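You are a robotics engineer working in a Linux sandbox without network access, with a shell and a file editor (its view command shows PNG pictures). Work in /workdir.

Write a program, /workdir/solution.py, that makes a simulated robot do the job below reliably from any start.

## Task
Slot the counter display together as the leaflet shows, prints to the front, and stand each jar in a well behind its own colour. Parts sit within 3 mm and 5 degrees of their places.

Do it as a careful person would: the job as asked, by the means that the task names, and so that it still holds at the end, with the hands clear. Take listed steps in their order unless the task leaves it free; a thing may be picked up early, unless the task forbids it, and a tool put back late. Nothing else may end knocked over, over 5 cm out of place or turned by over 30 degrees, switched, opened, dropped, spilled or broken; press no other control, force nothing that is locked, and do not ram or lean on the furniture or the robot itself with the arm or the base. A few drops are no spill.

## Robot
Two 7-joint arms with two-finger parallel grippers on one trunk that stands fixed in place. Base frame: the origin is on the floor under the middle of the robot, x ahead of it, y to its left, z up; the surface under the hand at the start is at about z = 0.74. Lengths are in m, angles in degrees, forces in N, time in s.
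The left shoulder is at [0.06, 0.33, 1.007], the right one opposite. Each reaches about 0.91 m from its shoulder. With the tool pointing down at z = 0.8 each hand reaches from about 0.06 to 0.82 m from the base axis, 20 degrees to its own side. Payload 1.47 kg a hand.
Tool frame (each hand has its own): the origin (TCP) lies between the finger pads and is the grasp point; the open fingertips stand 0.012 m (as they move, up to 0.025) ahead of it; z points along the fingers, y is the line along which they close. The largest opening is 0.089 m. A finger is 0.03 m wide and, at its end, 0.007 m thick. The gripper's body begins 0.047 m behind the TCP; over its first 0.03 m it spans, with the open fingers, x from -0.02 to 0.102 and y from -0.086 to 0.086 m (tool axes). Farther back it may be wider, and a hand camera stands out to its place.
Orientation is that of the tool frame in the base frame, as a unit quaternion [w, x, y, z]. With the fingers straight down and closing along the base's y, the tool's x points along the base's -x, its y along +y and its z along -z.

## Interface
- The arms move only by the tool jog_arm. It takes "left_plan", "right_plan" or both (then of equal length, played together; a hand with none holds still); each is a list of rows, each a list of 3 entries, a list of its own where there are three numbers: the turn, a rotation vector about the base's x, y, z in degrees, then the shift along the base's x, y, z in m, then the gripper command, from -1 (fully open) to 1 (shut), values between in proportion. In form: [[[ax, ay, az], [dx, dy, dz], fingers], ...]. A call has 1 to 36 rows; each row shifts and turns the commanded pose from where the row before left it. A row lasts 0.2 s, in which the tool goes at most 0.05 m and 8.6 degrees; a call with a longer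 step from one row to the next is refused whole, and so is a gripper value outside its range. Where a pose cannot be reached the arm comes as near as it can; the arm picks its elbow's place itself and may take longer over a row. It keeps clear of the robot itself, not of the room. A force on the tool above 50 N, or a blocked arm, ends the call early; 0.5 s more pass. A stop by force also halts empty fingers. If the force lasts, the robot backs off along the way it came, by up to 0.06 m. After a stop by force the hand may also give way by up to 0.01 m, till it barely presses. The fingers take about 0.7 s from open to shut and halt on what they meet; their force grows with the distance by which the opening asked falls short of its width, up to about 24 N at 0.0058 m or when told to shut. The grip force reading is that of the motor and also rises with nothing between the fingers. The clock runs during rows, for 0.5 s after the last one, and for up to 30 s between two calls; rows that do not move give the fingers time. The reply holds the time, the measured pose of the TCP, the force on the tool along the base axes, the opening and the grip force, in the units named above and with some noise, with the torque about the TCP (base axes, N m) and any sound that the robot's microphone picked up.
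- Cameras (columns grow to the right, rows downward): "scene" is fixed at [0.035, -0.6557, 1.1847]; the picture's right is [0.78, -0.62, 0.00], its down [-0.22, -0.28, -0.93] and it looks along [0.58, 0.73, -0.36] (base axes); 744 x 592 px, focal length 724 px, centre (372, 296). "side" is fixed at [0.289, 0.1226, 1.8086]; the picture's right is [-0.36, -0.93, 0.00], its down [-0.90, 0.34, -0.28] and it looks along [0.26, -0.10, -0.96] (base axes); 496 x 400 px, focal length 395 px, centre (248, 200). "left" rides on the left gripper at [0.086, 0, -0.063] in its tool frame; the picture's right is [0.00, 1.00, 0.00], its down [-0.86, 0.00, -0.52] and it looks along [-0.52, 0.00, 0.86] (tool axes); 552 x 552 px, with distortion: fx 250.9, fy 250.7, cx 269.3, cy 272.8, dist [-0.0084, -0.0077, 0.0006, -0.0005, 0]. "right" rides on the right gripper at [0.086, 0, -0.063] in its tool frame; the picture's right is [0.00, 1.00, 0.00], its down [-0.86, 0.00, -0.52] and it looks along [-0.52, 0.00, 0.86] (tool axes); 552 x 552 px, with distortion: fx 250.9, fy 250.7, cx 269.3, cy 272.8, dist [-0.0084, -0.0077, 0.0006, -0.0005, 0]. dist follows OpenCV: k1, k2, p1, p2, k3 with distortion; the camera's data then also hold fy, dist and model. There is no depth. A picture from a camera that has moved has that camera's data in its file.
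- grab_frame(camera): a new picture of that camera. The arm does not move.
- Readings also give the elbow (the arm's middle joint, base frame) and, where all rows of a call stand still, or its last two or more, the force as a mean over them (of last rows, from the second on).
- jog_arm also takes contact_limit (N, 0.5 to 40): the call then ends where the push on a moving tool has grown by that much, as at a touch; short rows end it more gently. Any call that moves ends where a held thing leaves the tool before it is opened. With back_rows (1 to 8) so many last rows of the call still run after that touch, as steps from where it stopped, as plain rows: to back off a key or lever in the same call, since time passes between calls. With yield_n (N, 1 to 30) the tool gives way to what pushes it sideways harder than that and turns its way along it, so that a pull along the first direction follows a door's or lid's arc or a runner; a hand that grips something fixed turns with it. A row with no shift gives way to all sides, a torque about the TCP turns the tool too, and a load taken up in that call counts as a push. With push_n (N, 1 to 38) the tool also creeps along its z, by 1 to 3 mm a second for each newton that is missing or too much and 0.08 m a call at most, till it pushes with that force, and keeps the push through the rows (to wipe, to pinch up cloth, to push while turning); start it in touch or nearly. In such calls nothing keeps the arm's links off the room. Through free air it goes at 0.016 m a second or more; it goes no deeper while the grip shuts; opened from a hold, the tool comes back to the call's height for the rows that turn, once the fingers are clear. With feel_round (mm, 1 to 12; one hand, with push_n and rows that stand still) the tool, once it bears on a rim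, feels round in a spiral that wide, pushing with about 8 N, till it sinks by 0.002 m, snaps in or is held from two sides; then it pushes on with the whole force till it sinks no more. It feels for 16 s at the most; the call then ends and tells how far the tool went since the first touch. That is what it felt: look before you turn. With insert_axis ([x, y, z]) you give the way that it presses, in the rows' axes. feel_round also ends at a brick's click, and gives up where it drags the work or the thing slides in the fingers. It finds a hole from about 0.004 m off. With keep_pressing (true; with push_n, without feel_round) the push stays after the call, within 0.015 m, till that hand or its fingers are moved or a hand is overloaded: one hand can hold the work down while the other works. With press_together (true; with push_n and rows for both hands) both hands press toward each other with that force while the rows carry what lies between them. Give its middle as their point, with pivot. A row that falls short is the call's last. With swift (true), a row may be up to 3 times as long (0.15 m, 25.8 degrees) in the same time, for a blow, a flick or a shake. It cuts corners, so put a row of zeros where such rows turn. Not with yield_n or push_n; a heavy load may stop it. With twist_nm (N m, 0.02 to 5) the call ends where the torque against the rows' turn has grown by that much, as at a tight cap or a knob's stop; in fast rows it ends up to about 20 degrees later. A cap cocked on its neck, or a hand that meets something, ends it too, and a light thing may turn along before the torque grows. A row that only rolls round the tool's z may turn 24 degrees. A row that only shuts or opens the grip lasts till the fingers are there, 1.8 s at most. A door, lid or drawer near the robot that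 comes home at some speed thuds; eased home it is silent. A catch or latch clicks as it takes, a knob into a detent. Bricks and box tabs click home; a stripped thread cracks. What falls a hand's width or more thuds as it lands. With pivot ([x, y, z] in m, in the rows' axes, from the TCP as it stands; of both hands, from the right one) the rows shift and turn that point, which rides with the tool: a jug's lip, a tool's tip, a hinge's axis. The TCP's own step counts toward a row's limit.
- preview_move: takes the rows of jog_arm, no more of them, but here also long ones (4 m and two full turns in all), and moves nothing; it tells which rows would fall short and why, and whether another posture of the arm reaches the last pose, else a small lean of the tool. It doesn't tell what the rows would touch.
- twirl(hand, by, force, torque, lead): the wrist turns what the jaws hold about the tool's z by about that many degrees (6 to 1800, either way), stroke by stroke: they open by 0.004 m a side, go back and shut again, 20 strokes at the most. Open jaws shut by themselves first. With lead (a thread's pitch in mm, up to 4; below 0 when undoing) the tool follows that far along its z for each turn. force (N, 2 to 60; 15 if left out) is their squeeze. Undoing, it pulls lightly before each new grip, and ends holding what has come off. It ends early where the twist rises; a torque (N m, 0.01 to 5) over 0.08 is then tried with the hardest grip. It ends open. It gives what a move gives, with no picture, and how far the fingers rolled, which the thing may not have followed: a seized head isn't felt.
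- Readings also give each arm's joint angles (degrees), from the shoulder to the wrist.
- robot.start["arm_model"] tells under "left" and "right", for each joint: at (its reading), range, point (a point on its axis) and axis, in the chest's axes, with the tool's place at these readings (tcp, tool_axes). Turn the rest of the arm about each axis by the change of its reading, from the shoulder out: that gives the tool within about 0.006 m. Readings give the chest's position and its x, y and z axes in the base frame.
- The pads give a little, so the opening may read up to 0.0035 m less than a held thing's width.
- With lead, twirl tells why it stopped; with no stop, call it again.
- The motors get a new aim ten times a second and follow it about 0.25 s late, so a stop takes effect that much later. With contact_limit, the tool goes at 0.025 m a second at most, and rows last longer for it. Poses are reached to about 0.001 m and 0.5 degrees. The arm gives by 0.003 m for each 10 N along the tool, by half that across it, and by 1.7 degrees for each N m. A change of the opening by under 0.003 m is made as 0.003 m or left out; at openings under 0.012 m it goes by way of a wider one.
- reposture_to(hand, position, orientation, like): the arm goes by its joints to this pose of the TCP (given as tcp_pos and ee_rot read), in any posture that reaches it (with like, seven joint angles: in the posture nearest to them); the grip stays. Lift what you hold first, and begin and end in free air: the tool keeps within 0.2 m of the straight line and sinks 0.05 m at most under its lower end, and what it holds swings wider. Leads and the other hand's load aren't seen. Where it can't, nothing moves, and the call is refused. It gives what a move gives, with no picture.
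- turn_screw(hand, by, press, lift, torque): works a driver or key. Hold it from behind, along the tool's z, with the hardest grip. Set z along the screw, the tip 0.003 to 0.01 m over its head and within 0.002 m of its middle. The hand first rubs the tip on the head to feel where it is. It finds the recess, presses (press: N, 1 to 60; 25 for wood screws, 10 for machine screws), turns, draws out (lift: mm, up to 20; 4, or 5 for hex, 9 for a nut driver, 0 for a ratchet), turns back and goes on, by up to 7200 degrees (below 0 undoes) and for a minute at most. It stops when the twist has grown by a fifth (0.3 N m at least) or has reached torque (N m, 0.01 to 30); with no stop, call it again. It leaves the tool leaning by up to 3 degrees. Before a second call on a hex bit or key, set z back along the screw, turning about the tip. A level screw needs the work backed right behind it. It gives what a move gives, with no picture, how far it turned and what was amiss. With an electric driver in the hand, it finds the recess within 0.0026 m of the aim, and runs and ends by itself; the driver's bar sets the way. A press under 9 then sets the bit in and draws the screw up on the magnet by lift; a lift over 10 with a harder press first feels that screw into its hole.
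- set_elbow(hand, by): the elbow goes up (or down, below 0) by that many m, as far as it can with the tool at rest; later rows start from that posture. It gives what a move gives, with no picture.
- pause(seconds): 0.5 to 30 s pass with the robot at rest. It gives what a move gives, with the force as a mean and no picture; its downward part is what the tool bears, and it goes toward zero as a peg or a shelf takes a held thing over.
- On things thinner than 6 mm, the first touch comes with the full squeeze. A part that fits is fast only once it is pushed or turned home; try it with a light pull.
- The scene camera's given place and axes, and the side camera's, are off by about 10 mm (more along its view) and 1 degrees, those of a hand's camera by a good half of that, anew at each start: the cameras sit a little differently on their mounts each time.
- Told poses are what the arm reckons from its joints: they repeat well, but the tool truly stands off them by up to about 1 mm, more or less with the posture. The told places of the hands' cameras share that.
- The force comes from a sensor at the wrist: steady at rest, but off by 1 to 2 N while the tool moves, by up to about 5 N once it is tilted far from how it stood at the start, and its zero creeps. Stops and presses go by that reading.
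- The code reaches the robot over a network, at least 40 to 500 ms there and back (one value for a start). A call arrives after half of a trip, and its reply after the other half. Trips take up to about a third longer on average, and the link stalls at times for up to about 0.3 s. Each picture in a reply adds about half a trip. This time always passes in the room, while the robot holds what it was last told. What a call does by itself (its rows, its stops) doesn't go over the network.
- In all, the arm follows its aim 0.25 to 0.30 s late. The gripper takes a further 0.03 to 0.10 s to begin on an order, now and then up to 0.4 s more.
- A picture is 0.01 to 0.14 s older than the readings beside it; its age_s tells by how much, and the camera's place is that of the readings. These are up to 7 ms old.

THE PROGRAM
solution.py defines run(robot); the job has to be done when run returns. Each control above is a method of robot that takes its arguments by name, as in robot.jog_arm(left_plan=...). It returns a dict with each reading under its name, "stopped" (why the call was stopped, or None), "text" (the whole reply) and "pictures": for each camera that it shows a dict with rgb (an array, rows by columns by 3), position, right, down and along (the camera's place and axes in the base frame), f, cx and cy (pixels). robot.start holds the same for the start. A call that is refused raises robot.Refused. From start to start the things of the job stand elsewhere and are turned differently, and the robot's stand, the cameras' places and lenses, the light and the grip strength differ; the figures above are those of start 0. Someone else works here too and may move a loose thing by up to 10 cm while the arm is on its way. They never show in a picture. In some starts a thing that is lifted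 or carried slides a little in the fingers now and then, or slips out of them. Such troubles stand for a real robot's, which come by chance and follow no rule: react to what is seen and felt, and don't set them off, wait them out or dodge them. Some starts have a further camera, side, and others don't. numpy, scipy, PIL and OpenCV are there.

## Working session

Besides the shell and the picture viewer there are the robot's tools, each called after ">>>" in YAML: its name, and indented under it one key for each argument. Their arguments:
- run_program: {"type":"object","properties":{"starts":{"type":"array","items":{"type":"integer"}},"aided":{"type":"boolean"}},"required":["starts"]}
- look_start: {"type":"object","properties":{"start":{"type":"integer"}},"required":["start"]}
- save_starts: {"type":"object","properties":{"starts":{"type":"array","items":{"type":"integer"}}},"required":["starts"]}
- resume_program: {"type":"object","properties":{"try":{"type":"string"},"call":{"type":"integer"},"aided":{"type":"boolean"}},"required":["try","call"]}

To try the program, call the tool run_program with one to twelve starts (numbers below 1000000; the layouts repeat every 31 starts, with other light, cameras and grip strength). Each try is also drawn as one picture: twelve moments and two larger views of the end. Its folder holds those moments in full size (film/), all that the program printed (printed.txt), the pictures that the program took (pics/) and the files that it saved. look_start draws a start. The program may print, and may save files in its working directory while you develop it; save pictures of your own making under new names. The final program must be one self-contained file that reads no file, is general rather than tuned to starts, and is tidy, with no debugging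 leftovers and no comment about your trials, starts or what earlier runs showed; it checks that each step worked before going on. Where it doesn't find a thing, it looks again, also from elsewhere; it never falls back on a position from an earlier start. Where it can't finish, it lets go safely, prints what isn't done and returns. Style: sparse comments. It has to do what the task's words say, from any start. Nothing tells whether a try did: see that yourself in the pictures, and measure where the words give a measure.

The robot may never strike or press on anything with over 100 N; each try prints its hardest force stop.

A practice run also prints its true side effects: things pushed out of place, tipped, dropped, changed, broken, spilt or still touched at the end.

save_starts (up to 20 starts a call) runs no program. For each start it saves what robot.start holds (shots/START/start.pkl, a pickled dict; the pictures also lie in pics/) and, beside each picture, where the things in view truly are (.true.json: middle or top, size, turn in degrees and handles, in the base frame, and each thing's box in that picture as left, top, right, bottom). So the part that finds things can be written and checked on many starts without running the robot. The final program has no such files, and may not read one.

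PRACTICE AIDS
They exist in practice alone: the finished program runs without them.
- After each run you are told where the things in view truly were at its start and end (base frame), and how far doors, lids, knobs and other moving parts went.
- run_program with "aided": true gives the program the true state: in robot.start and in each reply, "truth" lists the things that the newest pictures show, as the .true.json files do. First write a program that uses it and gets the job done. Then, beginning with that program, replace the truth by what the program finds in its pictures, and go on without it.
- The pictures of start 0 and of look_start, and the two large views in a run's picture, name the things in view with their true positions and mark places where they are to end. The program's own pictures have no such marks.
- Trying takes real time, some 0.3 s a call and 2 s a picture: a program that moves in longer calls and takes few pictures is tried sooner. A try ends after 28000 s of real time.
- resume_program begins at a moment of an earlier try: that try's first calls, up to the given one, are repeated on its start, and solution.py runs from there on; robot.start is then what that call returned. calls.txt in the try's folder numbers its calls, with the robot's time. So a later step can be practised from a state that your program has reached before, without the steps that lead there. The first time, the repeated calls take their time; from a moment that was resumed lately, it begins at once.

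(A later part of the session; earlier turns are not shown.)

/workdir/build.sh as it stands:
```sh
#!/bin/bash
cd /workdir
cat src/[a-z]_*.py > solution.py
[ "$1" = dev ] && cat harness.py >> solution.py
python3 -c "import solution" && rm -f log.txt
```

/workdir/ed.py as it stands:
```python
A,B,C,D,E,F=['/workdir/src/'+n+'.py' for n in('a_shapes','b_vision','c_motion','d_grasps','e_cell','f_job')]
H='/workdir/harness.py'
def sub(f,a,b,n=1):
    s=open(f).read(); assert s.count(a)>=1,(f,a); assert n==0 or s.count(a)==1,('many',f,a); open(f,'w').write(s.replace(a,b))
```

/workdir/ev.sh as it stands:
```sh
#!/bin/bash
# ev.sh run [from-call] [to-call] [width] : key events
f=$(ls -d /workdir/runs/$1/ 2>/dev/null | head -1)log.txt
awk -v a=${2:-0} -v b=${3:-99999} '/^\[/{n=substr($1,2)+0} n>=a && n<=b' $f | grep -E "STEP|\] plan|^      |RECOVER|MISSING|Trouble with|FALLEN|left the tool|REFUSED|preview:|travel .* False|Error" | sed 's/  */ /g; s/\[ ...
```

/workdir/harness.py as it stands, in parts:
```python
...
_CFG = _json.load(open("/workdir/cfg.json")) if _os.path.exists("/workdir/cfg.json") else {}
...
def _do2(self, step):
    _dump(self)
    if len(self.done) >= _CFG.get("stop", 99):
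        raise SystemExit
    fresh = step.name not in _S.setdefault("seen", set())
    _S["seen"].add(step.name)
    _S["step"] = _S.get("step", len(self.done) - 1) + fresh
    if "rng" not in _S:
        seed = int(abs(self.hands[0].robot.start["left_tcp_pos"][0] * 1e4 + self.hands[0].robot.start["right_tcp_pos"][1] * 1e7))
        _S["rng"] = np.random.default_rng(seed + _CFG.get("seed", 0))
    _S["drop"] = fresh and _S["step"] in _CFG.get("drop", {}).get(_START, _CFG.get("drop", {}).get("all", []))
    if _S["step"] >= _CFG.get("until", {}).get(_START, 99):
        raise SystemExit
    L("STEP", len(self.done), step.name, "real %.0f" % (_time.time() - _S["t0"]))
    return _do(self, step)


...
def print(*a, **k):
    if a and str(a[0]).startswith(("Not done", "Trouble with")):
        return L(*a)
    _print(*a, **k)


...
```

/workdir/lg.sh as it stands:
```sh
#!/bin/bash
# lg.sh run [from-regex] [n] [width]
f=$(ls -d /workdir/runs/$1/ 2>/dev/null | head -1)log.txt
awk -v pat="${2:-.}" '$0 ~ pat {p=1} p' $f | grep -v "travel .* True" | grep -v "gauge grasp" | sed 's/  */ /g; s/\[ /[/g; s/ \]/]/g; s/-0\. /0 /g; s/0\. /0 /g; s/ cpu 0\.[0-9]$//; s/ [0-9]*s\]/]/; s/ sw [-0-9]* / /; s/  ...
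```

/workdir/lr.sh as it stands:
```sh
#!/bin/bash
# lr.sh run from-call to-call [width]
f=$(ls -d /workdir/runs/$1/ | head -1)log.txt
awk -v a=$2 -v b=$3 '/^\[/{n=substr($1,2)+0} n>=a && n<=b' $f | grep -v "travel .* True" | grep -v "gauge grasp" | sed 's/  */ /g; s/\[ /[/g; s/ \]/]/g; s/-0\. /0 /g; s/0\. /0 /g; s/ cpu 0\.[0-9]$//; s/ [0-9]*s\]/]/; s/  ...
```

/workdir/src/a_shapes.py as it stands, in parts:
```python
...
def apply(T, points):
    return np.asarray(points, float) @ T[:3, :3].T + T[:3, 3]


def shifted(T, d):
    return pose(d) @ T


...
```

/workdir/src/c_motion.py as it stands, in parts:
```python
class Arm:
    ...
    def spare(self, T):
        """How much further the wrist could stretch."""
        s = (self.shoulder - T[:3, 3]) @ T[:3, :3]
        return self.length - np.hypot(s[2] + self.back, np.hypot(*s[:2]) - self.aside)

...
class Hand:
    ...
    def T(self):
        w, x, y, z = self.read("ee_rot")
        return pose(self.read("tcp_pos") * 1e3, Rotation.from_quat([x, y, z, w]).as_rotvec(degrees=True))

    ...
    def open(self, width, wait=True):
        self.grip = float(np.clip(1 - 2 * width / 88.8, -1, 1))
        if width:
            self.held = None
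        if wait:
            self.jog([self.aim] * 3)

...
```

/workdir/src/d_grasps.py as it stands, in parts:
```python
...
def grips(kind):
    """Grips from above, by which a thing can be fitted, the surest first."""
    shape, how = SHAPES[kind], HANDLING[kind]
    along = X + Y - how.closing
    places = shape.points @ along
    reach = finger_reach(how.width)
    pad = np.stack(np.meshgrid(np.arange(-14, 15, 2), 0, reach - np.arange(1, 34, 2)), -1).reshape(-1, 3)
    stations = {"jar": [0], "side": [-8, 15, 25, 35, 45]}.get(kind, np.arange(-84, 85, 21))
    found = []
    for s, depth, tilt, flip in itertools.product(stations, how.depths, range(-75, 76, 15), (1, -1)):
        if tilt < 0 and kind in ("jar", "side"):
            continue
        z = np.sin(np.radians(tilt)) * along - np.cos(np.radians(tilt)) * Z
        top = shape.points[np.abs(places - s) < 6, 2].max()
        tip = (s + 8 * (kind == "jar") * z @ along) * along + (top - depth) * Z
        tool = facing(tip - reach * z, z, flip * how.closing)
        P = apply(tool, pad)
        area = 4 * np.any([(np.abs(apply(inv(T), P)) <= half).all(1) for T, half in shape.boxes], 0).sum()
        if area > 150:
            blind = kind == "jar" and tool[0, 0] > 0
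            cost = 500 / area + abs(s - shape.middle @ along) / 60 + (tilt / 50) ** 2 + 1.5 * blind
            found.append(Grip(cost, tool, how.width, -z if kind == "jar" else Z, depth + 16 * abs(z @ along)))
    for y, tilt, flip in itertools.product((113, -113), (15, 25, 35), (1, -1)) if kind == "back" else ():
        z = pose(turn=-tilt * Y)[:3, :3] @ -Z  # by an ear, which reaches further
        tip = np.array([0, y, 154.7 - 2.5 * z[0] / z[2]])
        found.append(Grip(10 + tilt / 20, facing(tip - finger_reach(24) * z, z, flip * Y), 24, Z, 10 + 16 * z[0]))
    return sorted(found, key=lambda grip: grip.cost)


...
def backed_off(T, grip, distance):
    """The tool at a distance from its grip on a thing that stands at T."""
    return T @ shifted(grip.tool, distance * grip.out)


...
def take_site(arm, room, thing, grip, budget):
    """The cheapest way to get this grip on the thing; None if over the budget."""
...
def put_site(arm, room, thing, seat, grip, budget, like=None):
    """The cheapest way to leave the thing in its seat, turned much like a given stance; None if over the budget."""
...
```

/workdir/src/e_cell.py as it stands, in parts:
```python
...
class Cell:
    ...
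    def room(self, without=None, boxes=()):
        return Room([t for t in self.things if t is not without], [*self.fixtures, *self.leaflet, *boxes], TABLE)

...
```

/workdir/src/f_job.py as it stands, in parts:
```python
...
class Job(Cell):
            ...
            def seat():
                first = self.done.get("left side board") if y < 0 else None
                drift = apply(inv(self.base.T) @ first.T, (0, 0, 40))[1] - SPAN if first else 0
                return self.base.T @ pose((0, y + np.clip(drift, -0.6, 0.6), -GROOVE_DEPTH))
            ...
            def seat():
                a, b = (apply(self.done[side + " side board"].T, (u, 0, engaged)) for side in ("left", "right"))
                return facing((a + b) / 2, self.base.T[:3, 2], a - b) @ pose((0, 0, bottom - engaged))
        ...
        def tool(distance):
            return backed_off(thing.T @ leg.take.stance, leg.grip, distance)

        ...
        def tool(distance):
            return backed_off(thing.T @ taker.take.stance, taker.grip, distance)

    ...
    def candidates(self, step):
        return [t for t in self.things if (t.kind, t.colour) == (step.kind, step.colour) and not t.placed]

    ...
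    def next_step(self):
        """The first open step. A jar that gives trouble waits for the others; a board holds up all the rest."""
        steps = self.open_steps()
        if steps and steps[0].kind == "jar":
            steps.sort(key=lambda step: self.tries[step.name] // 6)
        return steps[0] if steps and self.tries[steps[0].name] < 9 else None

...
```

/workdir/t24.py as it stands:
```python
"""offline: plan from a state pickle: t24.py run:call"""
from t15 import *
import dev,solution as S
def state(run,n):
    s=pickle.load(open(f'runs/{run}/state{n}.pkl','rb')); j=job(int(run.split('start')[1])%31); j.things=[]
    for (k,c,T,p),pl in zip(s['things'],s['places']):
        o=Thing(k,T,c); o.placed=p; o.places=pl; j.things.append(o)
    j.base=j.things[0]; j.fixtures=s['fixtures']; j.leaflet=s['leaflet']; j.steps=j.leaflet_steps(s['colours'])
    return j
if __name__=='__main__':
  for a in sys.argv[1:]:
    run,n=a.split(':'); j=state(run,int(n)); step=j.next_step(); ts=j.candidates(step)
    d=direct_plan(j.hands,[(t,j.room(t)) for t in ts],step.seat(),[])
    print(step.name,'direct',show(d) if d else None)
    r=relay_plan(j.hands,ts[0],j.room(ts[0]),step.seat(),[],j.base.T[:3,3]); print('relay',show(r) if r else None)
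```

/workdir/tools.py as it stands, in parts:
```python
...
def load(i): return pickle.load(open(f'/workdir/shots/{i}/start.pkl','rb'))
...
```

```bash
cd /workdir; cat > t25.py <<'E'
from t24 import *
j=state('021_start98',85); step=j.next_step(); t=max(j.candidates(step),key=lambda t:t.T[1,3]); room=j.room(t); seat=step.seat()
for h in j.hands:
  for g in grips('side'):
    tip=apply(g.tool,(0,0,24.7))
    if g.tool[1,1]<0: continue
    a=take_site(h.arm,room,t,g,60); b=put_site(h.arm,room,t,seat,g,60)
    if a or b and 0: print(h.name,tip.round(),g.tool[:3,2].round(1),'take',a and round(a.cost,1),'put',b and round(b.cost,1),'spare %.0f %.0f'%(h.arm.spare(shifted(seat@g.tool,24*Z)),h.arm.spare(backed_off(t.T,g,g.depth+22))))
E
python3 t25.py | head -40
```

```text
left [15.  0. 59.] [ 0.5  0.  -0.9] take 1.7 put None spare 153 20
left [35.  0. 72.] [ 0.5  0.  -0.9] take 3.4 put None spare 133 2
left [25.  0. 72.] [ 0.5  0.  -0.9] take 2.3 put None spare 142 10
left [15.  0. 67.] [ 0.5  0.  -0.9] take 1.4 put None spare 152 20
left [35.  0. 80.] [ 0.5  0.  -0.9] take 3.4 put None spare 132 2
left [25.  0. 80.] [ 0.5  0.  -0.9] take 2.3 put None spare 142 10
left [15.  0. 59.] [ 0.7  0.  -0.7] take 2.5 put None spare 196 60
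left [25.  0. 72.] [ 0.7  0.  -0.7] take 2.1 put None spare 187 52
left [15.  0. 67.] [ 0.7  0.  -0.7] take 2.3 put None spare 197 60
left [35.  0. 72.] [ 0.7  0.  -0.7] take 2.0 put None spare 178 44
left [45.  0. 72.] [ 0.7  0.  -0.7] take 1.9 put None spare 168 36
left [15.  0. 75.] [ 0.5  0.  -0.9] take 1.3 put None spare 152 20
left [35.  0. 80.] [ 0.7  0.  -0.7] take 1.8 put None spare 178 44
left [45.  0. 80.] [ 0.7  0.  -0.7] take 1.7 put None spare 168 36
left [35.  0. 88.] [ 0.5  0.  -0.9] take 3.4 put None spare 131 2
left [15.  0. 75.] [ 0.7  0.  -0.7] take 2.0 put None spare 197 60
left [25.  0. 80.] [ 0.7  0.  -0.7] take 1.9 put None spare 188 52
left [15.  0. 59.] [ 0.9  0.  -0.5] take 2.1 put None spare 216 86
left [25.  0. 72.] [ 0.9  0.  -0.5] take 2.4 put None spare 209 79
left [15.  0. 67.] [ 0.9  0.  -0.5] take 1.9 put None spare 218 86
left [45.  0. 88.] [ 0.7  0.  -0.7] take 1.6 put None spare 168 36
left [35.  0. 88.] [ 0.7  0.  -0.7] take 1.7 put None spare 178 44
left [25.  0. 80.] [ 0.9  0.  -0.5] take 2.3 put None spare 210 79
left [15.  0. 75.] [ 0.9  0.  -0.5] take 1.9 put None spare 219 86
left [25.  0. 88.] [ 0.5  0.  -0.9] take 2.3 put None spare 141 10
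left [-8.  0. 59.] [ 0.5  0.  -0.9] take 0.8 put None spare 175 38
left [25.  0. 88.] [ 0.7  0.  -0.7] take 1.8 put None spare 188 52
left [-8.  0. 67.] [ 0.5  0.  -0.9] take 0.8 put None spare 175 38
left [25.  0. 88.] [ 0.9  0.  -0.5] take 2.2 put None spare 211 79
left [-8.  0. 67.] [ 0.7  0.  -0.7] take 4.1 put None spare 219 78
right [15.  0. 59.] [ 0.3  0.  -1. ] take 0.9 put None spare -69 66
right [25.  0. 72.] [ 0.3  0.  -1. ] take 0.8 put None spare -79 54
right [35.  0. 72.] [ 0.3  0.  -1. ] take 0.8 put None spare -86 45
right [15.  0. 67.] [ 0.3  0.  -1. ] take 0.8 put None spare -70 66
right [45.  0. 72.] [ 0.3  0.  -1. ] take 0.8 put None spare -94 36
right [35.  0. 80.] [ 0.3  0.  -1. ] take 0.8 put None spare -87 45
right [35.  0. 72.] [ 0.5  0.  -0.9] take 2.4 put None spare -37 106
right [25.  0. 72.] [ 0.5  0.  -0.9] take 2.4 put None spare -29 115
right [25.  0. 80.] [ 0.3  0.  -1. ] take 0.8 put None spare -80 54
right [45.  0. 72.] [ 0.5  0.  -0.9] take 2.4 put None spare -44 96
```

```bash
cd /workdir; cat > e10.py <<'E'
from ed import *
sub(D,'''    found = []
    for s, depth, tilt, flip in itertools.product(stations, how.depths, range(-75, 76, 15), (1, -1)):
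        if tilt < 0 and kind in ("jar", "side"):
            continue
''','''    tilts = {"jar": range(0, 76, 15), "side": np.arange(0, 61, 7.5)}.get(kind, range(-75, 76, 15))
    found = []
    for s, depth, tilt, flip in itertools.product(stations, how.depths, tilts, (1, -1)):
''')
E
python3 e10.py; ./build.sh dev; python3 t24.py 021_start98:85 | head -1; ./lg.sh 021_start98 . 3000 | grep -E "cpu [0-9]{2,}" | cut -c1-60 | head; grep -h END runs/021*/log.txt
```

```text
left side board direct l c6.1 w5 tip[-8 0 59] z[ 0.4 0 -0.9] y[ 0 -1 0] o36 h0
[85] take_stock None cpu 40.4
 left c1.1 w5 tip [15. 0 59.] z [0.3 0 -1.] y [0 1. 0.] take
 left c14.1 w24 tip [0 113. 155.9] z [0.4 0 -0.9] y [0 -1. -
[732] END real 1467 cpu 188 pics 225
[609 1234s] END real 1269 cpu 142 pics 195
[565 1040s] END real 1130 cpu 122 pics 185
[770 1489s] END real 1655 cpu 338 pics 242
[593 1255s] END real 1315 cpu 120 pics 189
[565 990s] END real 1112 cpu 117 pics 189
[703 1262s] END real 1319 cpu 148 pics 220
[553 1031s] END real 1109 cpu 114 pics 185
[732 1408s] END real 1467 cpu 188 pics 225
```

```bash
cd /workdir; cat > cfg.json <<'E'
{"drop": {"2":[4], "3":[4], "1":[4,5], "6":[4,5], "12":[5], "13":[5], "14":[5], "17":[5]},
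 "until": {"all": 6}}
E
python3 - <<'E'
from ed import *
sub(H,'''_CFG.get("until", {}).get(_START, 99)''','''_CFG.get("until", {}).get(_START, _CFG.get("until", {}).get("all", 99))''')
E
./build.sh dev
```

```text
(no output)
```

>>> run_program:
  starts: [1,2,3,6,12,13,14,17]
  aided: true

```text
start 1: the program ran to its end; ended at 1236 s after 648 calls; force stops 0; side effects: none; picture: runs/022_start1/film.png
truly, at the start (base frame, m): stepped side board middle [0.623, -0.107, 0.816], turned -90.0 degrees; stepped side board middle [0.623, -0.155, 0.816], turned -90.0 degrees; jar deck middle [0.467, 0.35, 0.756], turned -90.0 degrees; jar deck middle [0.467, 0.065, 0.756], turned -90.0 degrees; low front board middle [0.535, 0.35, 0.771], turned -90.0 degrees; riser board middle [0.646, 0.35, 0.793], turned -90.0 degrees; tall back board middle [0.702, 0.35, 0.831], turned -90.0 degrees; header sign middle [0.59, 0.35, 0.794], turned -90.0 degrees; pine bath salts jar middle [0.68, -0.22, 0.777], turned -104.0 degrees; lemon bath salts jar middle [0.54, -0.3, 0.777], turned -77.0 degrees; rose bath salts jar middle [0.458, -0.166, 0.777], turned -102.0 degrees; lake bath salts jar middle [0.682, -0.315, 0.777], turned 73.0 degrees; pine bath salts jar middle [0.54, -0.22, 0.777], turned -96.0 degrees; lemon bath salts jar middle [0.61, -0.3, 0.777], turned -69.0 degrees; rose bath salts jar middle [0.61, -0.22, 0.777], turned -92.0 degrees; lake bath salts jar middle [0.47, -0.26, 0.777], turned -115.0 degrees
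truly, at the end (base frame, m): stepped side board middle [0.621, 0.175, 0.822], turned -90.0 degrees; stepped side board middle [0.621, -0.045, 0.822], turned -90.0 degrees; jar deck middle [0.656, 0.065, 0.851], turned -90.0 degrees; jar deck middle [0.582, 0.065, 0.806], turned -90.0 degrees; low front board middle [0.535, 0.35, 0.771], turned -90.0 degrees; riser board middle [0.646, 0.35, 0.793], turned -90.0 degrees; tall back board middle [0.806, 0.346, 0.756], turned 0.0 degrees; header sign middle [0.59, 0.35, 0.794], turned -90.0 degrees; pine bath salts jar middle [0.68, -0.22, 0.777], turned -104.0 degrees; lemon bath salts jar middle [0.54, -0.3, 0.777], turned -77.0 degrees; rose bath salts jar middle [0.458, -0.166, 0.777], turned -102.0 degrees; lake bath salts jar middle [0.682, -0.315, 0.777], turned 73.0 degrees; pine bath salts jar middle [0.54, -0.22, 0.777], turned -96.0 degrees; lemon bath salts jar middle [0.61, -0.3, 0.777], turned -69.0 degrees; rose bath salts jar middle [0.61, -0.22, 0.777], turned -92.0 degrees; lake bath salts jar middle [0.47, -0.26, 0.777], turned -115.0 degrees
R207:tlhwsoiw; done 4 real 1259

start 2: the program ran to its end; ended at 781 s after 369 calls; force stops 0; side effects: none; picture: runs/022_start2/film.png
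truly, at the start (base frame, m): stepped side board middle [0.623, -0.007, 0.816], turned -90.0 degrees; stepped side board middle [0.623, -0.055, 0.816], turned -90.0 degrees; jar deck middle [0.467, 0.45, 0.756], turned -90.0 degrees; jar deck middle [0.467, 0.165, 0.756], turned -90.0 degrees; low front board middle [0.535, 0.45, 0.771], turned -90.0 degrees; riser board middle [0.646, 0.45, 0.793], turned -90.0 degrees; tall back board middle [0.702, 0.45, 0.831], turned -90.0 degrees; header sign middle [0.59, 0.45, 0.794], turned -90.0 degrees; pine bath salts jar middle [0.68, -0.12, 0.777], turned -104.0 degrees; lemon bath salts jar middle [0.54, -0.2, 0.777], turned -77.0 degrees; rose bath salts jar middle [0.47, -0.04, 0.777], turned -100.0 degrees; lake bath salts jar middle [0.68, -0.2, 0.777], turned -73.0 degrees; pine bath salts jar middle [0.54, -0.12, 0.777], turned -96.0 degrees; lemon bath salts jar middle [0.61, -0.2, 0.777], turned -69.0 degrees; rose bath salts jar middle [0.61, -0.12, 0.777], turned -92.0 degrees; lake bath salts jar middle [0.47, -0.16, 0.777], turned -115.0 degrees
truly, at the end (base frame, m): stepped side board middle [0.62, 0.275, 0.822], turned -90.0 degrees; stepped side board middle [0.62, 0.055, 0.822], turned -90.0 degrees; jar deck middle [0.656, 0.164, 0.851], turned -90.0 degrees; jar deck middle [0.582, 0.164, 0.806], turned -90.0 degrees; low front board middle [0.535, 0.45, 0.771], turned -90.0 degrees; riser board middle [0.622, 0.165, 0.813], turned -90.0 degrees; tall back board middle [0.688, 0.166, 0.851], turned -90.0 degrees; header sign middle [0.59, 0.45, 0.794], turned -90.0 degrees; pine bath salts jar middle [0.68, -0.12, 0.777], turned -104.0 degrees; lemon bath salts jar middle [0.54, -0.2,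 0.777], turned -77.0 degrees; rose bath salts jar middle [0.47, -0.04, 0.777], turned -100.0 degrees; lake bath salts jar middle [0.68, -0.2, 0.777], turned -73.0 degrees; pine bath salts jar middle [0.54, -0.12, 0.777], turned -96.0 degrees; lemon bath salts jar middle [0.61, -0.2, 0.777], turned -69.0 degrees; rose bath salts jar middle [0.61, -0.12, 0.777], turned -92.0 degrees; lake bath salts jar middle [0.47, -0.16, 0.777], turned -115.0 degrees
R213:tlhwsoiw; R250:tlhfnwo; R288:tlhfnwo; done 6 real 1224

start 3: the program ran to its end; ended at 1158 s after 600 calls; force stops 0; side effects: none; picture: runs/022_start3/film.png
truly, at the start (base frame, m): stepped side board middle [0.673, -0.107, 0.816], turned -90.0 degrees; stepped side board middle [0.673, -0.155, 0.816], turned -90.0 degrees; jar deck middle [0.517, 0.35, 0.756], turned -90.0 degrees; jar deck middle [0.517, 0.065, 0.756], turned -90.0 degrees; low front board middle [0.585, 0.35, 0.771], turned -90.0 degrees; riser board middle [0.696, 0.35, 0.793], turned -90.0 degrees; tall back board middle [0.752, 0.35, 0.831], turned -90.0 degrees; header sign middle [0.64, 0.35, 0.794], turned -90.0 degrees; pine bath salts jar middle [0.73, -0.22, 0.777], turned -104.0 degrees; lemon bath salts jar middle [0.59, -0.3, 0.777], turned -77.0 degrees; rose bath salts jar middle [0.507, -0.132, 0.777], turned 91.0 degrees; lake bath salts jar middle [0.73, -0.3, 0.777], turned -73.0 degrees; pine bath salts jar middle [0.59, -0.22, 0.777], turned -96.0 degrees; lemon bath salts jar middle [0.647, -0.306, 0.777], turned -19.0 degrees; rose bath salts jar middle [0.66, -0.22, 0.777], turned -92.0 degrees; lake bath salts jar middle [0.49, -0.26, 0.777], turned -145.0 degrees
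truly, at the end (base frame, m): stepped side board middle [0.67, 0.176, 0.822], turned -90.0 degrees; stepped side board middle [0.671, -0.045, 0.822], turned -90.0 degrees; jar deck middle [0.706, 0.066, 0.851], turned -90.0 degrees; jar deck middle [0.632, 0.065, 0.806], turned -90.0 degrees; low front board middle [0.585, 0.35, 0.771], turned -90.0 degrees; riser board middle [0.696, 0.35, 0.793], turned -90.0 degrees; tall back board middle [0.837, 0.202, 0.756], turned -78.0 degrees; header sign middle [0.64, 0.35, 0.794], turned -90.0 degrees; pine bath salts jar middle [0.73, -0.22, 0.777], turned -104.0 degrees; lemon bath salts jar middle [0.59, -0.3, 0.777], turned -77.0 degrees; rose bath salts jar middle [0.507, -0.132, 0.777], turned 91.0 degrees; lake bath salts jar middle [0.73, -0.3, 0.777], turned -73.0 degrees; pine bath salts jar middle [0.59, -0.22, 0.777], turned -96.0 degrees; lemon bath salts jar middle [0.647, -0.306, 0.777], turned -19.0 degrees; rose bath salts jar middle [0.66, -0.22, 0.777], turned -92.0 degrees; lake bath salts jar middle [0.49, -0.26, 0.777], turned -145.0 degrees
R216:tlhwsoiw; done 4 real 1201

start 6: the program ran to its end; ended at 716 s after 359 calls; force stops 0; side effects: none; picture: runs/022_start6/film.png
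truly, at the start (base frame, m): stepped side board middle [0.673, -0.107, 0.816], turned -90.0 degrees; stepped side board middle [0.673, -0.155, 0.816], turned -90.0 degrees; jar deck middle [0.517, 0.35, 0.756], turned -90.0 degrees; jar deck middle [0.517, 0.065, 0.756], turned -90.0 degrees; low front board middle [0.585, 0.35, 0.771], turned -90.0 degrees; riser board middle [0.696, 0.35, 0.793], turned -90.0 degrees; tall back board middle [0.752, 0.35, 0.831], turned -90.0 degrees; header sign middle [0.64, 0.35, 0.794], turned -90.0 degrees; pine bath salts jar middle [0.726, -0.201, 0.777], turned -105.0 degrees; lemon bath salts jar middle [0.59, -0.3, 0.777], turned -77.0 degrees; rose bath salts jar middle [0.52, -0.14, 0.777], turned -100.0 degrees; lake bath salts jar middle [0.73, -0.3, 0.777], turned -73.0 degrees; pine bath salts jar middle [0.59, -0.22, 0.777], turned -96.0 degrees; lemon bath salts jar middle [0.66, -0.3, 0.777], turned -69.0 degrees; rose bath salts jar middle [0.66, -0.22, 0.777], turned -92.0 degrees; lake bath salts jar middle [0.52, -0.26, 0.777], turned -115.0 degrees
truly, at the end (base frame, m): stepped side board middle [0.671, 0.175, 0.822], turned -90.0 degrees; stepped side board middle [0.671, -0.045, 0.822], turned -90.0 degrees; jar deck middle [0.706, 0.065, 0.852], turned -90.0 degrees; jar deck middle [0.633, 0.065, 0.807], turned -90.0 degrees; low front board middle [0.585, 0.35, 0.771], turned -90.0 degrees; riser board middle [0.696, 0.35, 0.793], turned -90.0 degrees; tall back board middle [0.833, 0.151, 0.813], turned -93.0 degrees; header sign middle [0.64, 0.35, 0.794], turned -90.0 degrees; pine bath salts jar middle [0.726, -0.201, 0.777], turned -105.0 degrees; lemon bath salts jar middle [0.59,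 -0.3, 0.777], turned -77.0 degrees; rose bath salts jar middle [0.52, -0.14, 0.777], turned -100.0 degrees; lake bath salts jar middle [0.73, -0.3, 0.777], turned -73.0 degrees; pine bath salts jar middle [0.59, -0.22, 0.777], turned -96.0 degrees; lemon bath salts jar middle [0.66, -0.3, 0.777], turned -69.0 degrees; rose bath salts jar middle [0.66, -0.22, 0.777], turned -92.0 degrees; lake bath salts jar middle [0.52, -0.26, 0.777], turned -115.0 degrees
R234:tlhwsoiw; done 4 real 855

start 12: the program ran to its end; ended at 644 s after 326 calls; force stops 0; side effects: none; picture: runs/022_start12/film.png
truly, at the start (base frame, m): stepped side board middle [0.623, -0.157, 0.816], turned -90.0 degrees; stepped side board middle [0.623, -0.205, 0.816], turned -90.0 degrees; jar deck middle [0.467, 0.3, 0.756], turned -90.0 degrees; jar deck middle [0.467, 0.015, 0.756], turned -90.0 degrees; low front board middle [0.535, 0.3, 0.771], turned -90.0 degrees; riser board middle [0.646, 0.3, 0.793], turned -90.0 degrees; tall back board middle [0.702, 0.3, 0.831], turned -90.0 degrees; header sign middle [0.59, 0.3, 0.794], turned -90.0 degrees; pine bath salts jar middle [0.668, -0.285, 0.777], turned -61.0 degrees; lemon bath salts jar middle [0.54, -0.35, 0.777], turned -77.0 degrees; rose bath salts jar middle [0.47, -0.19, 0.777], turned -100.0 degrees; lake bath salts jar middle [0.68, -0.35, 0.777], turned -73.0 degrees; pine bath salts jar middle [0.54, -0.27, 0.777], turned -96.0 degrees; lemon bath salts jar middle [0.61, -0.35, 0.777], turned -69.0 degrees; rose bath salts jar middle [0.61, -0.27, 0.777], turned -92.0 degrees; lake bath salts jar middle [0.47, -0.31, 0.777], turned -115.0 degrees
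truly, at the end (base frame, m): stepped side board middle [0.62, 0.125, 0.822], turned -90.0 degrees; stepped side board middle [0.62, -0.095, 0.822], turned -90.0 degrees; jar deck middle [0.656, 0.015, 0.851], turned -90.0 degrees; jar deck middle [0.581, 0.015, 0.806], turned -90.0 degrees; low front board middle [0.535, 0.3, 0.771], turned -90.0 degrees; riser board middle [0.622, 0.015, 0.813], turned -90.0 degrees; tall back board middle [0.688, 0.015, 0.851], turned -90.0 degrees; header sign middle [0.59, 0.3, 0.794], turned -90.0 degrees; pine bath salts jar middle [0.668, -0.285, 0.777], turned -61.0 degrees; lemon bath salts jar middle [0.54, -0.35, 0.777], turned -77.0 degrees; rose bath salts jar middle [0.47, -0.19, 0.777], turned -100.0 degrees; lake bath salts jar middle [0.68, -0.35, 0.777], turned -73.0 degrees; pine bath salts jar middle [0.54, -0.27, 0.777], turned -96.0 degrees; lemon bath salts jar middle [0.61, -0.35, 0.777], turned -69.0 degrees; rose bath salts jar middle [0.61, -0.27, 0.777], turned -92.0 degrees; lake bath salts jar middle [0.47, -0.31, 0.777], turned -115.0 degrees
R242:tlhwsoiw; R280:tlhwsoiw; done 6 real 794

start 13: the program ran to its end; ended at 517 s after 287 calls; force stops 0; side effects: none; picture: runs/022_start13/film.png
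truly, at the start (base frame, m): stepped side board middle [0.673, -0.007, 0.816], turned -90.0 degrees; stepped side board middle [0.673, -0.055, 0.816], turned -90.0 degrees; jar deck middle [0.517, 0.45, 0.756], turned -90.0 degrees; jar deck middle [0.517, 0.165, 0.756], turned -90.0 degrees; low front board middle [0.585, 0.45, 0.771], turned -90.0 degrees; riser board middle [0.696, 0.45, 0.793], turned -90.0 degrees; tall back board middle [0.752, 0.45, 0.831], turned -90.0 degrees; header sign middle [0.64, 0.45, 0.794], turned -90.0 degrees; pine bath salts jar middle [0.73, -0.12, 0.777], turned -104.0 degrees; lemon bath salts jar middle [0.59, -0.2, 0.777], turned -77.0 degrees; rose bath salts jar middle [0.501, -0.059, 0.777], turned 139.0 degrees; lake bath salts jar middle [0.73, -0.2, 0.777], turned -73.0 degrees; pine bath salts jar middle [0.59, -0.12, 0.777], turned -96.0 degrees; lemon bath salts jar middle [0.66, -0.2, 0.777], turned -69.0 degrees; rose bath salts jar middle [0.66, -0.12, 0.777], turned -92.0 degrees; lake bath salts jar middle [0.522, -0.146, 0.777], turned 74.0 degrees
truly, at the end (base frame, m): stepped side board middle [0.67, 0.275, 0.822], turned -90.0 degrees; stepped side board middle [0.67, 0.055, 0.822], turned -90.0 degrees; jar deck middle [0.705, 0.165, 0.851], turned -90.0 degrees; jar deck middle [0.632, 0.165, 0.806], turned -90.0 degrees; low front board middle [0.585, 0.45, 0.771], turned -90.0 degrees; riser board middle [0.672, 0.165, 0.813], turned -90.0 degrees; tall back board middle [0.738, 0.165, 0.851], turned -90.0 degrees; header sign middle [0.64, 0.45, 0.794], turned -90.0 degrees; pine bath salts jar middle [0.73, -0.12, 0.777], turned -104.0 degrees; lemon bath salts jar middle [0.59, -0.2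, 0.777], turned -77.0 degrees; rose bath salts jar middle [0.501, -0.059, 0.777], turned 139.0 degrees; lake bath salts jar middle [0.73, -0.2, 0.777], turned -73.0 degrees; pine bath salts jar middle [0.59, -0.12, 0.777], turned -96.0 degrees; lemon bath salts jar middle [0.66, -0.2, 0.777], turned -69.0 degrees; rose bath salts jar middle [0.66, -0.12, 0.777], turned -92.0 degrees; lake bath salts jar middle [0.522, -0.146, 0.777], turned 74.0 degrees
R235:tlhwsoiw; done 6 real 671

start 14: the program ran to its end; ended at 617 s after 311 calls; force stops 0; side effects: none; picture: runs/022_start14/film.png
truly, at the start (base frame, m): stepped side board middle [0.623, -0.157, 0.816], turned -90.0 degrees; stepped side board middle [0.623, -0.205, 0.816], turned -90.0 degrees; jar deck middle [0.449, 0.315, 0.756], turned 103.0 degrees; jar deck middle [0.467, 0.015, 0.756], turned -90.0 degrees; low front board middle [0.535, 0.3, 0.771], turned -90.0 degrees; riser board middle [0.646, 0.3, 0.793], turned -90.0 degrees; tall back board middle [0.702, 0.3, 0.831], turned -90.0 degrees; header sign middle [0.59, 0.3, 0.794], turned -90.0 degrees; pine bath salts jar middle [0.7, -0.276, 0.777], turned 180.0 degrees; lemon bath salts jar middle [0.54, -0.35, 0.777], turned -77.0 degrees; rose bath salts jar middle [0.46, -0.217, 0.777], turned -80.0 degrees; lake bath salts jar middle [0.68, -0.35, 0.777], turned -73.0 degrees; pine bath salts jar middle [0.54, -0.27, 0.777], turned -96.0 degrees; lemon bath salts jar middle [0.61, -0.35, 0.777], turned -69.0 degrees; rose bath salts jar middle [0.609, -0.283, 0.777], turned 135.0 degrees; lake bath salts jar middle [0.47, -0.31, 0.777], turned -115.0 degrees
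truly, at the end (base frame, m): stepped side board middle [0.621, 0.125, 0.822], turned -90.0 degrees; stepped side board middle [0.62, -0.095, 0.822], turned -90.0 degrees; jar deck middle [0.656, 0.015, 0.851], turned 90.0 degrees; jar deck middle [0.582, 0.016, 0.806], turned -90.0 degrees; low front board middle [0.535, 0.3, 0.771], turned -90.0 degrees; riser board middle [0.622, 0.016, 0.813], turned -90.0 degrees; tall back board middle [0.688, 0.015, 0.851], turned -90.0 degrees; header sign middle [0.59, 0.3, 0.794], turned -90.0 degrees; pine bath salts jar middle [0.7, -0.276, 0.777], turned 180.0 degrees; lemon bath salts jar middle [0.54, -0.35, 0.777], turned -77.0 degrees; rose bath salts jar middle [0.46, -0.217, 0.777], turned -80.0 degrees; lake bath salts jar middle [0.68, -0.35, 0.777], turned -73.0 degrees; pine bath salts jar middle [0.54, -0.27, 0.777], turned -96.0 degrees; lemon bath salts jar middle [0.61, -0.35, 0.777], turned -69.0 degrees; rose bath salts jar middle [0.609, -0.283, 0.777], turned 135.0 degrees; lake bath salts jar middle [0.47, -0.31, 0.777], turned -115.0 degrees
R239:tlhwsoiw; relay2; done 6 real 770

start 17: the program ran to its end; ended at 1556 s after 830 calls; force stops 1, the hardest at 65 N; side effects: none; picture: runs/022_start17/film.png
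truly, at the start (base frame, m): stepped side board middle [0.723, -0.207, 0.816], turned -90.0 degrees; stepped side board middle [0.723, -0.255, 0.816], turned -90.0 degrees; jar deck middle [0.567, 0.25, 0.756], turned -90.0 degrees; jar deck middle [0.567, -0.035, 0.756], turned -90.0 degrees; low front board middle [0.635, 0.25, 0.771], turned -90.0 degrees; riser board middle [0.746, 0.25, 0.793], turned -90.0 degrees; tall back board middle [0.802, 0.25, 0.831], turned -90.0 degrees; header sign middle [0.69, 0.25, 0.794], turned -90.0 degrees; pine bath salts jar middle [0.78, -0.32, 0.777], turned -104.0 degrees; lemon bath salts jar middle [0.64, -0.4, 0.777], turned -77.0 degrees; rose bath salts jar middle [0.57, -0.24, 0.777], turned -100.0 degrees; lake bath salts jar middle [0.78, -0.4, 0.777], turned -73.0 degrees; pine bath salts jar middle [0.63, -0.334, 0.777], turned -23.0 degrees; lemon bath salts jar middle [0.71, -0.4, 0.777], turned -69.0 degrees; rose bath salts jar middle [0.71, -0.32, 0.777], turned -92.0 degrees; lake bath salts jar middle [0.57, -0.36, 0.777], turned -115.0 degrees
truly, at the end (base frame, m): stepped side board middle [0.766, 0.143, 0.822], turned -91.0 degrees; stepped side board middle [0.747, -0.161, 0.816], turned -92.0 degrees; jar deck middle [0.713, -0.05, 0.789], turned -92.0 degrees; jar deck middle [0.788, -0.01, 0.776], turned -93.0 degrees; low front board middle [0.684, 0.32, 0.771], turned -91.0 degrees; riser board middle [0.798, 0.317, 0.794], turned -91.0 degrees; tall back board middle [0.851, 0.316, 0.831], turned -91.0 degrees; header sign middle [0.739, 0.319, 0.794], turned -91.0 degrees; pine bath salts jar middle [0.939, -0.252, 0.758], turned -162.0 degrees; lemon bath salts jar middle [0.676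, -0.33, 0.777], turned -78.0 degrees; rose bath salts jar middle [0.609, -0.169, 0.777], turned -101.0 degrees; lake bath salts jar middle [0.816, -0.343, 0.777], turned -82.0 degrees; pine bath salts jar middle [0.668, -0.264, 0.777], turned -25.0 degrees; lemon bath salts jar middle [0.744, -0.345, 0.777], turned -74.0 degrees; rose bath salts jar middle [0.774, -0.288, 0.767], turned -171.0 degrees; lake bath salts jar middle [0.607, -0.288, 0.777], turned -116.0 degrees
R132:iinsith; relay3; R543:iwnstsr; R591:iwnstsr; relay2; R596:tlhwsoiw; relay2; R598:tlhwsoiw; relay2; R600:tlhwsoiw; relay2; R602:tlhwsoiw; relay2; R604:tlhwsoiw; relay2; R606:tlhwsoiw; relay3; done 3 real 1920
```

```bash
cd /workdir; ./ev.sh 022_start17 0 545 150; grep -n -E "stopped" runs/022_start17/log.txt | cut -c1-230 | head -12
```

```text
[87] STEP 0 left side board
[87] plan thing [722.1 -207.2 749.7 -0.1 0.1 -0.]
 right c4.2 w5 tip [15. 0 67.] z [0.4 0 -0.9] y [0 1. 0.] take w36 [0 0 0.] put h0.0 [0 0 0.]
[112] STEP 1 right side board
[112] plan thing [722. -255.2 749.8 -0.1 0.1 -0.]
 right c1.8 w5 tip [15. 0 59.] z [0.1 0 -1.] y [0 -1. -0.] take w36 [0 0 0.] put h0.0 [0 0 0.]
[132] RECOVER Trouble('it is not seen in the hand')
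[164] MISSING [('pine', None), ('pine', None), ('lemon', None), ('lemon', None), ('rose', None), ('rose', None), ('lake', None), ('lake', None)]
[164] FALLEN side [717.6 -247.1 789.3] tilt 56 true [([728, 160, 822], 0), ([718, -247, 789], 56)]
[164] FALLEN pine [645.5 -250 778.8] tilt 0 true [([939, -252, 758], 90), ([646, -250, 777], 0)]
[164] FALLEN pine NONE true [([939, -252, 758], 90), ([646, -250, 777], 0)]
[164] FALLEN lemon [725.3 -328.3 778.] tilt 0 true [([657, -316, 777], 0), ([726, -328, 777], 0)]
[164] FALLEN lemon [656.2 -315.8 778.3] tilt 0 true [([657, -316, 777], 0), ([726, -328, 777], 0)]
[164] FALLEN rose NONE true [([584, -157, 777], 0), ([752, -270, 767], 90)]
[164] FALLEN lake [796.8 -323.7 776.8] tilt 0 true [([797, -323, 777], 0), ([586, -277, 777], 0)]
[164] FALLEN lake [585.5 -277.2 778.2] tilt 0 true [([797, -323, 777], 0), ([586, -277, 777], 0)]
[189] FALLEN pine NONE true [([939, -252, 758], 90), ([646, -250, 777], 0)]
[189] FALLEN rose [751.4 -270 767.4] tilt 85 true [([584, -157, 777], 0), ([752, -270, 767], 90)]
[189] FALLEN rose NONE true [([584, -157, 777], 0), ([752, -270, 767], 90)]
[214] FALLEN pine NONE true [([939, -252, 758], 90), ([646, -250, 777], 0)]
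[214] FALLEN rose NONE true [([584, -157, 777], 0), ([752, -270, 767], 90)]
[238] MISSING [('deck', None)]
[238] FALLEN pine NONE true [([939, -252, 758], 90), ([646, -250, 777], 0)]
[238] FALLEN rose [582.8 -157. 778.4] tilt 0 true [([584, -157, 777], 0), ([752, -270, 767], 90)]
[238] FALLEN deck NONE true [([572, 333, 756], 0), ([577, 48, 756], 0)]
[262] FALLEN pine NONE true [([939, -252, 758], 90), ([646, -250, 777], 0)]
[262] FALLEN deck NONE true [([572, 333, 756], 0), ([577, 48, 756], 0)]
[286] FALLEN pine NONE true [([939, -252, 758], 90), ([646, -250, 777], 0)]
[286] FALLEN deck NONE true [([572, 333, 756], 0), ([577, 48, 756], 0)]
[310] FALLEN pine NONE true [([939, -252, 758], 90), ([646, -250, 777], 0)]
[310] FALLEN deck [577.4 -4.7 756.7] tilt 1 true [([572, 333, 756], 0), ([577, 48, 756], 0)]
[334] FALLEN pine NONE true [([939, -252, 758], 90), ([646, -250, 777], 0)]
[357] MISSING [('back', None), ('header', None), ('riser', None), ('front', None), ('deck', None)]
[357] FALLEN pine NONE true [([939, -252, 758], 90), ([646, -250, 777], 0)]
[357] FALLEN back [806.2 335.7 830.7] tilt 0 true [([807, 337, 831], 0)]
[357] FALLEN header [694.6 334.1 792.9] tilt 0 true [([695, 335, 794], 0)]
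[357] FALLEN riser [750.2 334.7 793.1] tilt 0 true [([751, 336, 793], 0)]
[357] FALLEN front [638.9 332.8 770.8] tilt 0 true [([640, 334, 771], 0)]
[357] FALLEN deck [570.7 331.4 756.3] tilt 0 true [([572, 333, 756], 0), ([577, 48, 756], 0)]
[381] FALLEN pine NONE true [([939, -252, 758], 90), ([646, -250, 777], 0)]
[405] FALLEN pine NONE true [([939, -252, 758], 90), ([646, -250, 777], 0)]
[429] FALLEN pine NONE true [([939, -252, 758], 90), ([646, -250, 777], 0)]
[429] Trouble with the right side board: it is not seen in the hand.
[429] STEP 1 right side board
[429] plan thing [716.5 -191.5 752. 56.2 0.6 1.]
 right c7.4 w5 tip [77.3 0 124.3] z [0.3 0 -1.] y [0 1. 0.] take w13 [0 0 0.] meet [603.9 73.3 994.3 96.5 41.6 -69.4]
 left c3.6 w5 tip [27.3 0 33.] z [0 0 1.] y [0 1. 0.] take w36 [0 0 0.] meet [641.4 -45.9 961.9 80.4 58. -51.4]
 right c1.1 w5 tip [15. 0 59.] z [0.1 0 -1.] y [0 1. 0.] take w36 [0 0 0.] put h0.0 [0 0 0.]
[489] STEP 2 lower deck
[489] plan thing [570.6 331.4 748.8 0 0.7 1.1]
 left c5.2 w54 tip [0 -63. 4.8] z [0 0 -1.] y [1. 0 0.] take w76 [0 0 180.] put h0.0 [0 0 180.]
[543] FALLEN deck [682.2 -34.3 790.] tilt 5 true [([683, -34, 789], 6), ([577, 48, 756], 0)]
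[543] RECOVER Trouble('it was not seen to sit right')
[543] Trouble with the lower deck: it was not seen to sit right.
[543] STEP 2 lower deck
[543] STEP 3 upper deck
[543] plan thing [577.2 -4.7 749.2 -0.2 1.7 1.]
 right c13.8 w54 tip [0 -41.4 4.9] z [0 0.3 -1.] y [1. 0 0.] take w60 [0 0 0.] put h0.0 [0 -2. 0.]
154:[141 262s]   jog r n11 c5 [ 736.3 -258.4  850.7] F [-0.7 -0.1  2.5] w7.9 sw 5 J7 11 stopped in row 6 (right hand): the force on the tool changed by as much as was asked; the commanded pose now lies on the row's line, as far al
545:[596 1052s] RECOVER Trouble('the left hand was stopped on its way')
546:[596 1052s] Trouble with the upper deck: the left hand was stopped on its way.
552:[598 1062s]   jog l n1 [762.7 134.  843.1] F [-7.2  9.  16. ] w31.7 sw 11 J7 -78 stopped in row 1 (left hand): the force on the tool passed its limit at 65 N (the readings are from after the stop); the commanded pose is now th
553:[598 1062s] RECOVER Trouble('the left hand was stopped on its way')
554:[598 1062s] Trouble with the upper deck: the left hand was stopped on its way.
561:[600 1072s] RECOVER Trouble('the left hand was stopped on its way')
562:[600 1072s] Trouble with the upper deck: the left hand was stopped on its way.
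569:[602 1084s] RECOVER Trouble('the left hand was stopped on its way')
570:[602 1084s] Trouble with the upper deck: the left hand was stopped on its way.
577:[604 1095s] RECOVER Trouble('the left hand was stopped on its way')
578:[604 1095s] Trouble with the upper deck: the left hand was stopped on its way.
```

View /workdir/runs/022_start17/film.png

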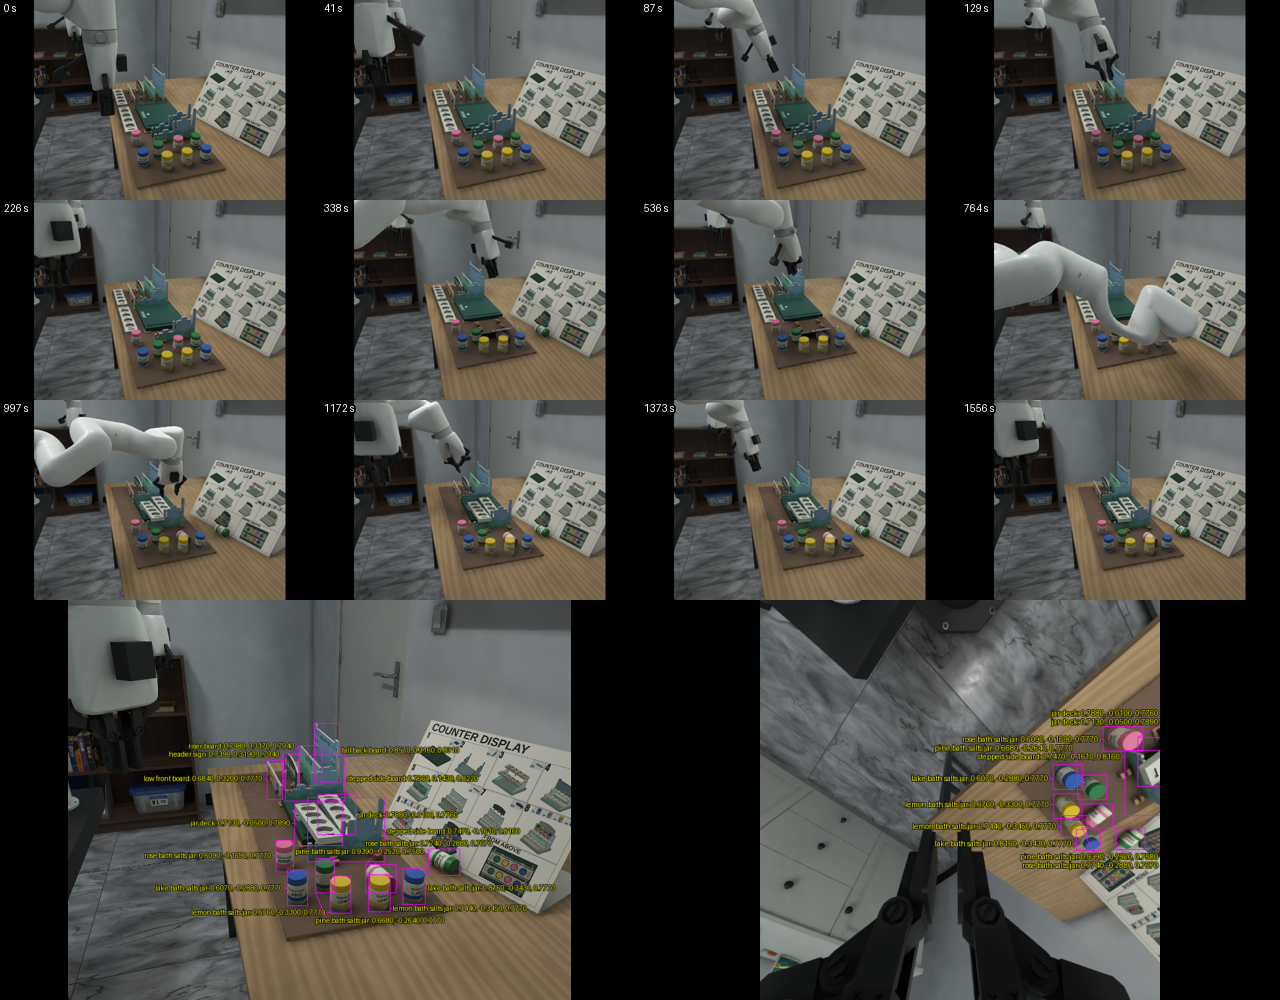

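```bash
cd /workdir; ./lr.sh 022_start17 112 143 150; python3 - <<'E'
import pickle,numpy as np
f=open('/workdir/runs/022_start17/rec.pkl','rb'); n=0; last=None
while 1:
    try: name,k,r=pickle.load(f)
    except EOFError: break
    n+=1
    for x in r.get('truth') or []:
        if name=='grab_frame' and ('side' in x['name'] or 'base' in x['name']) and 110<n<150: print(n,x['name'][:12],x.get('centre'),x.get('tilt'))
E
```

```text
[112] fit [111, 112] side 0.57/208 [0.1 -0.2 0.2 0 0 0.1]
[112] fit [111, 112] side 0.57/208 [0 -0.1 0.4 -0.2 0 0.]
[112] misfit 0.0 0.1 0.5 [0 -0.1 0.4 -0.1 0 0.]
[112] STEP 1 right side board real 309
[112] misfit 2.6 110.0 -5.3 [2.5 -109.9 -5.5 -0.1 -0.1 -0.1]
[112] plan thing [722. -255.2 749.8 -0.1 0.1 -0.]
 right c1.8 w5 tip [15. 0 59.] z [0.1 0 -1.] y [0 -1. -0.] take w36 [0 0 0.] put h0.0 [0 0 0.]
[114] jog l n15 [369.6 409.8 1089.] F [-0.4 0.1 -0.2] w12.5 J7 77 
[116] jog r n22 [370.3 -410.9 1089.3] F [-0.1 -0.2 0.4] w12.7 J7 -129 
[117] rep r n0 [369.9 -410.1 1090.1] F [-0.1 -0.2 0.1] w12.7 J7 6 
[119] jog r n15 [734.6 -255.7 887.4] F [0.1 -0.1 0.3] w12.7 J7 11 
[120] jog r n2 [734.3 -255.3 886.9] F [-0.2 -0.4 0.4] w36.0 J7 11 
[121] fit [121] side 0.77/127 [1. 0.1 0 -0.1 0 -0.6]
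[121] fit [121] rose 0.91/92
[122] jog r n16 c6 [735.1 -255.3 832.7] F [-0.3 -0.3 0.3] w36.0 J7 12 
[123] fit [123] side 0.81/129 [-0.1 -0.3 0 0.1 0 0.5]
[124] jog r n2 [735.4 -254.2 832.8] F [-0.6 -0.3 0.8] w5.3 J7 12 
[125] jog r n5 c15 [735.4 -254.6 853.1] F [-0.4 -0.1 0.] w5.3 J7 12 
[127] jog r n8 [732.7 -146.7 889.3] F [-0.2 0.7 1.8] w5.3 J7 20 
[128] jog r n1 [730.1 -143.7 883.9] F [-0.1 -0.4 -0.1] w4.8 J7 20 
[130] jog l n19 [674.2 -17.3 871.] F [-0.3 -0.2 0.] w12.5 J7 -45 
[130] post eye [18.4 203.4 156.1]
[132] fit [131, 132] side 0.16/256 [1.2 -0.8 0.6 0 -0.9 0.1]
[132] fit [131, 132] side 0.29/263 [0.7 0.3 -0.1 0.5 -0.2 -0.1]
[132] RECOVER Trouble('it is not seen in the hand')
[134] jog l n19 [371.2 409.3 1087.8] F [-0.3 -0.6 0.] w12.5 J7 -39 
[135] jog l n1 [369.6 410.3 1090.5] F [0.1 -0.3 0.1] w12.5 J7 -39 
[137] jog r n8 [737.6 -251.7 859.9] F [2.8 1.7 6.7] w12.5 J7 11 
[138] jog r n1 [737.9 -256.8 856.4] F [5.5 0 9.1] w13.2 J7 12 
[140] jog r n1 [733.5 -255.9 852.6] F [4.1 -1. 9.9] w12.7 J7 11 
[141] jog r n11 c5 [736.3 -258.4 850.7] F [-0.7 -0.1 2.5] w7.9 J7 11 stopped in row 6 (right hand): the force on the tool changed by as much as was as
[142] jog r n2 [735.5 -257.7 847.8] F [-0.5 -0.4 0.4] w12.7 J7 11 
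[143] jog r n11 c8 [735.8 -257.8 897.7] F [-0.3 -0.2 0.2] w12.7 J7 11 
[143] put_back
111 stepped side [0.72, 0.075, 0.822] 0
111 stepped side [0.723, -0.255, 0.816] 0
112 stepped side [0.72, 0.075, 0.822] 0
112 stepped side [0.723, -0.255, 0.816] 0
121 stepped side [0.72, 0.075, 0.822] 0
121 stepped side [0.723, -0.255, 0.816] 0
123 stepped side [0.72, 0.075, 0.822] 0
123 stepped side [0.723, -0.255, 0.816] 0
131 stepped side [0.728, 0.16, 0.822] 0
131 stepped side [0.721, -0.143, 0.842] 12
132 stepped side [0.728, 0.16, 0.822] 0
132 stepped side [0.721, -0.143, 0.842] 12
146 stepped side [0.728, 0.16, 0.822] 0
146 stepped side [0.718, -0.247, 0.789] 56
149 stepped side [0.728, 0.16, 0.822] 0
149 stepped side [0.718, -0.247, 0.789] 56
```

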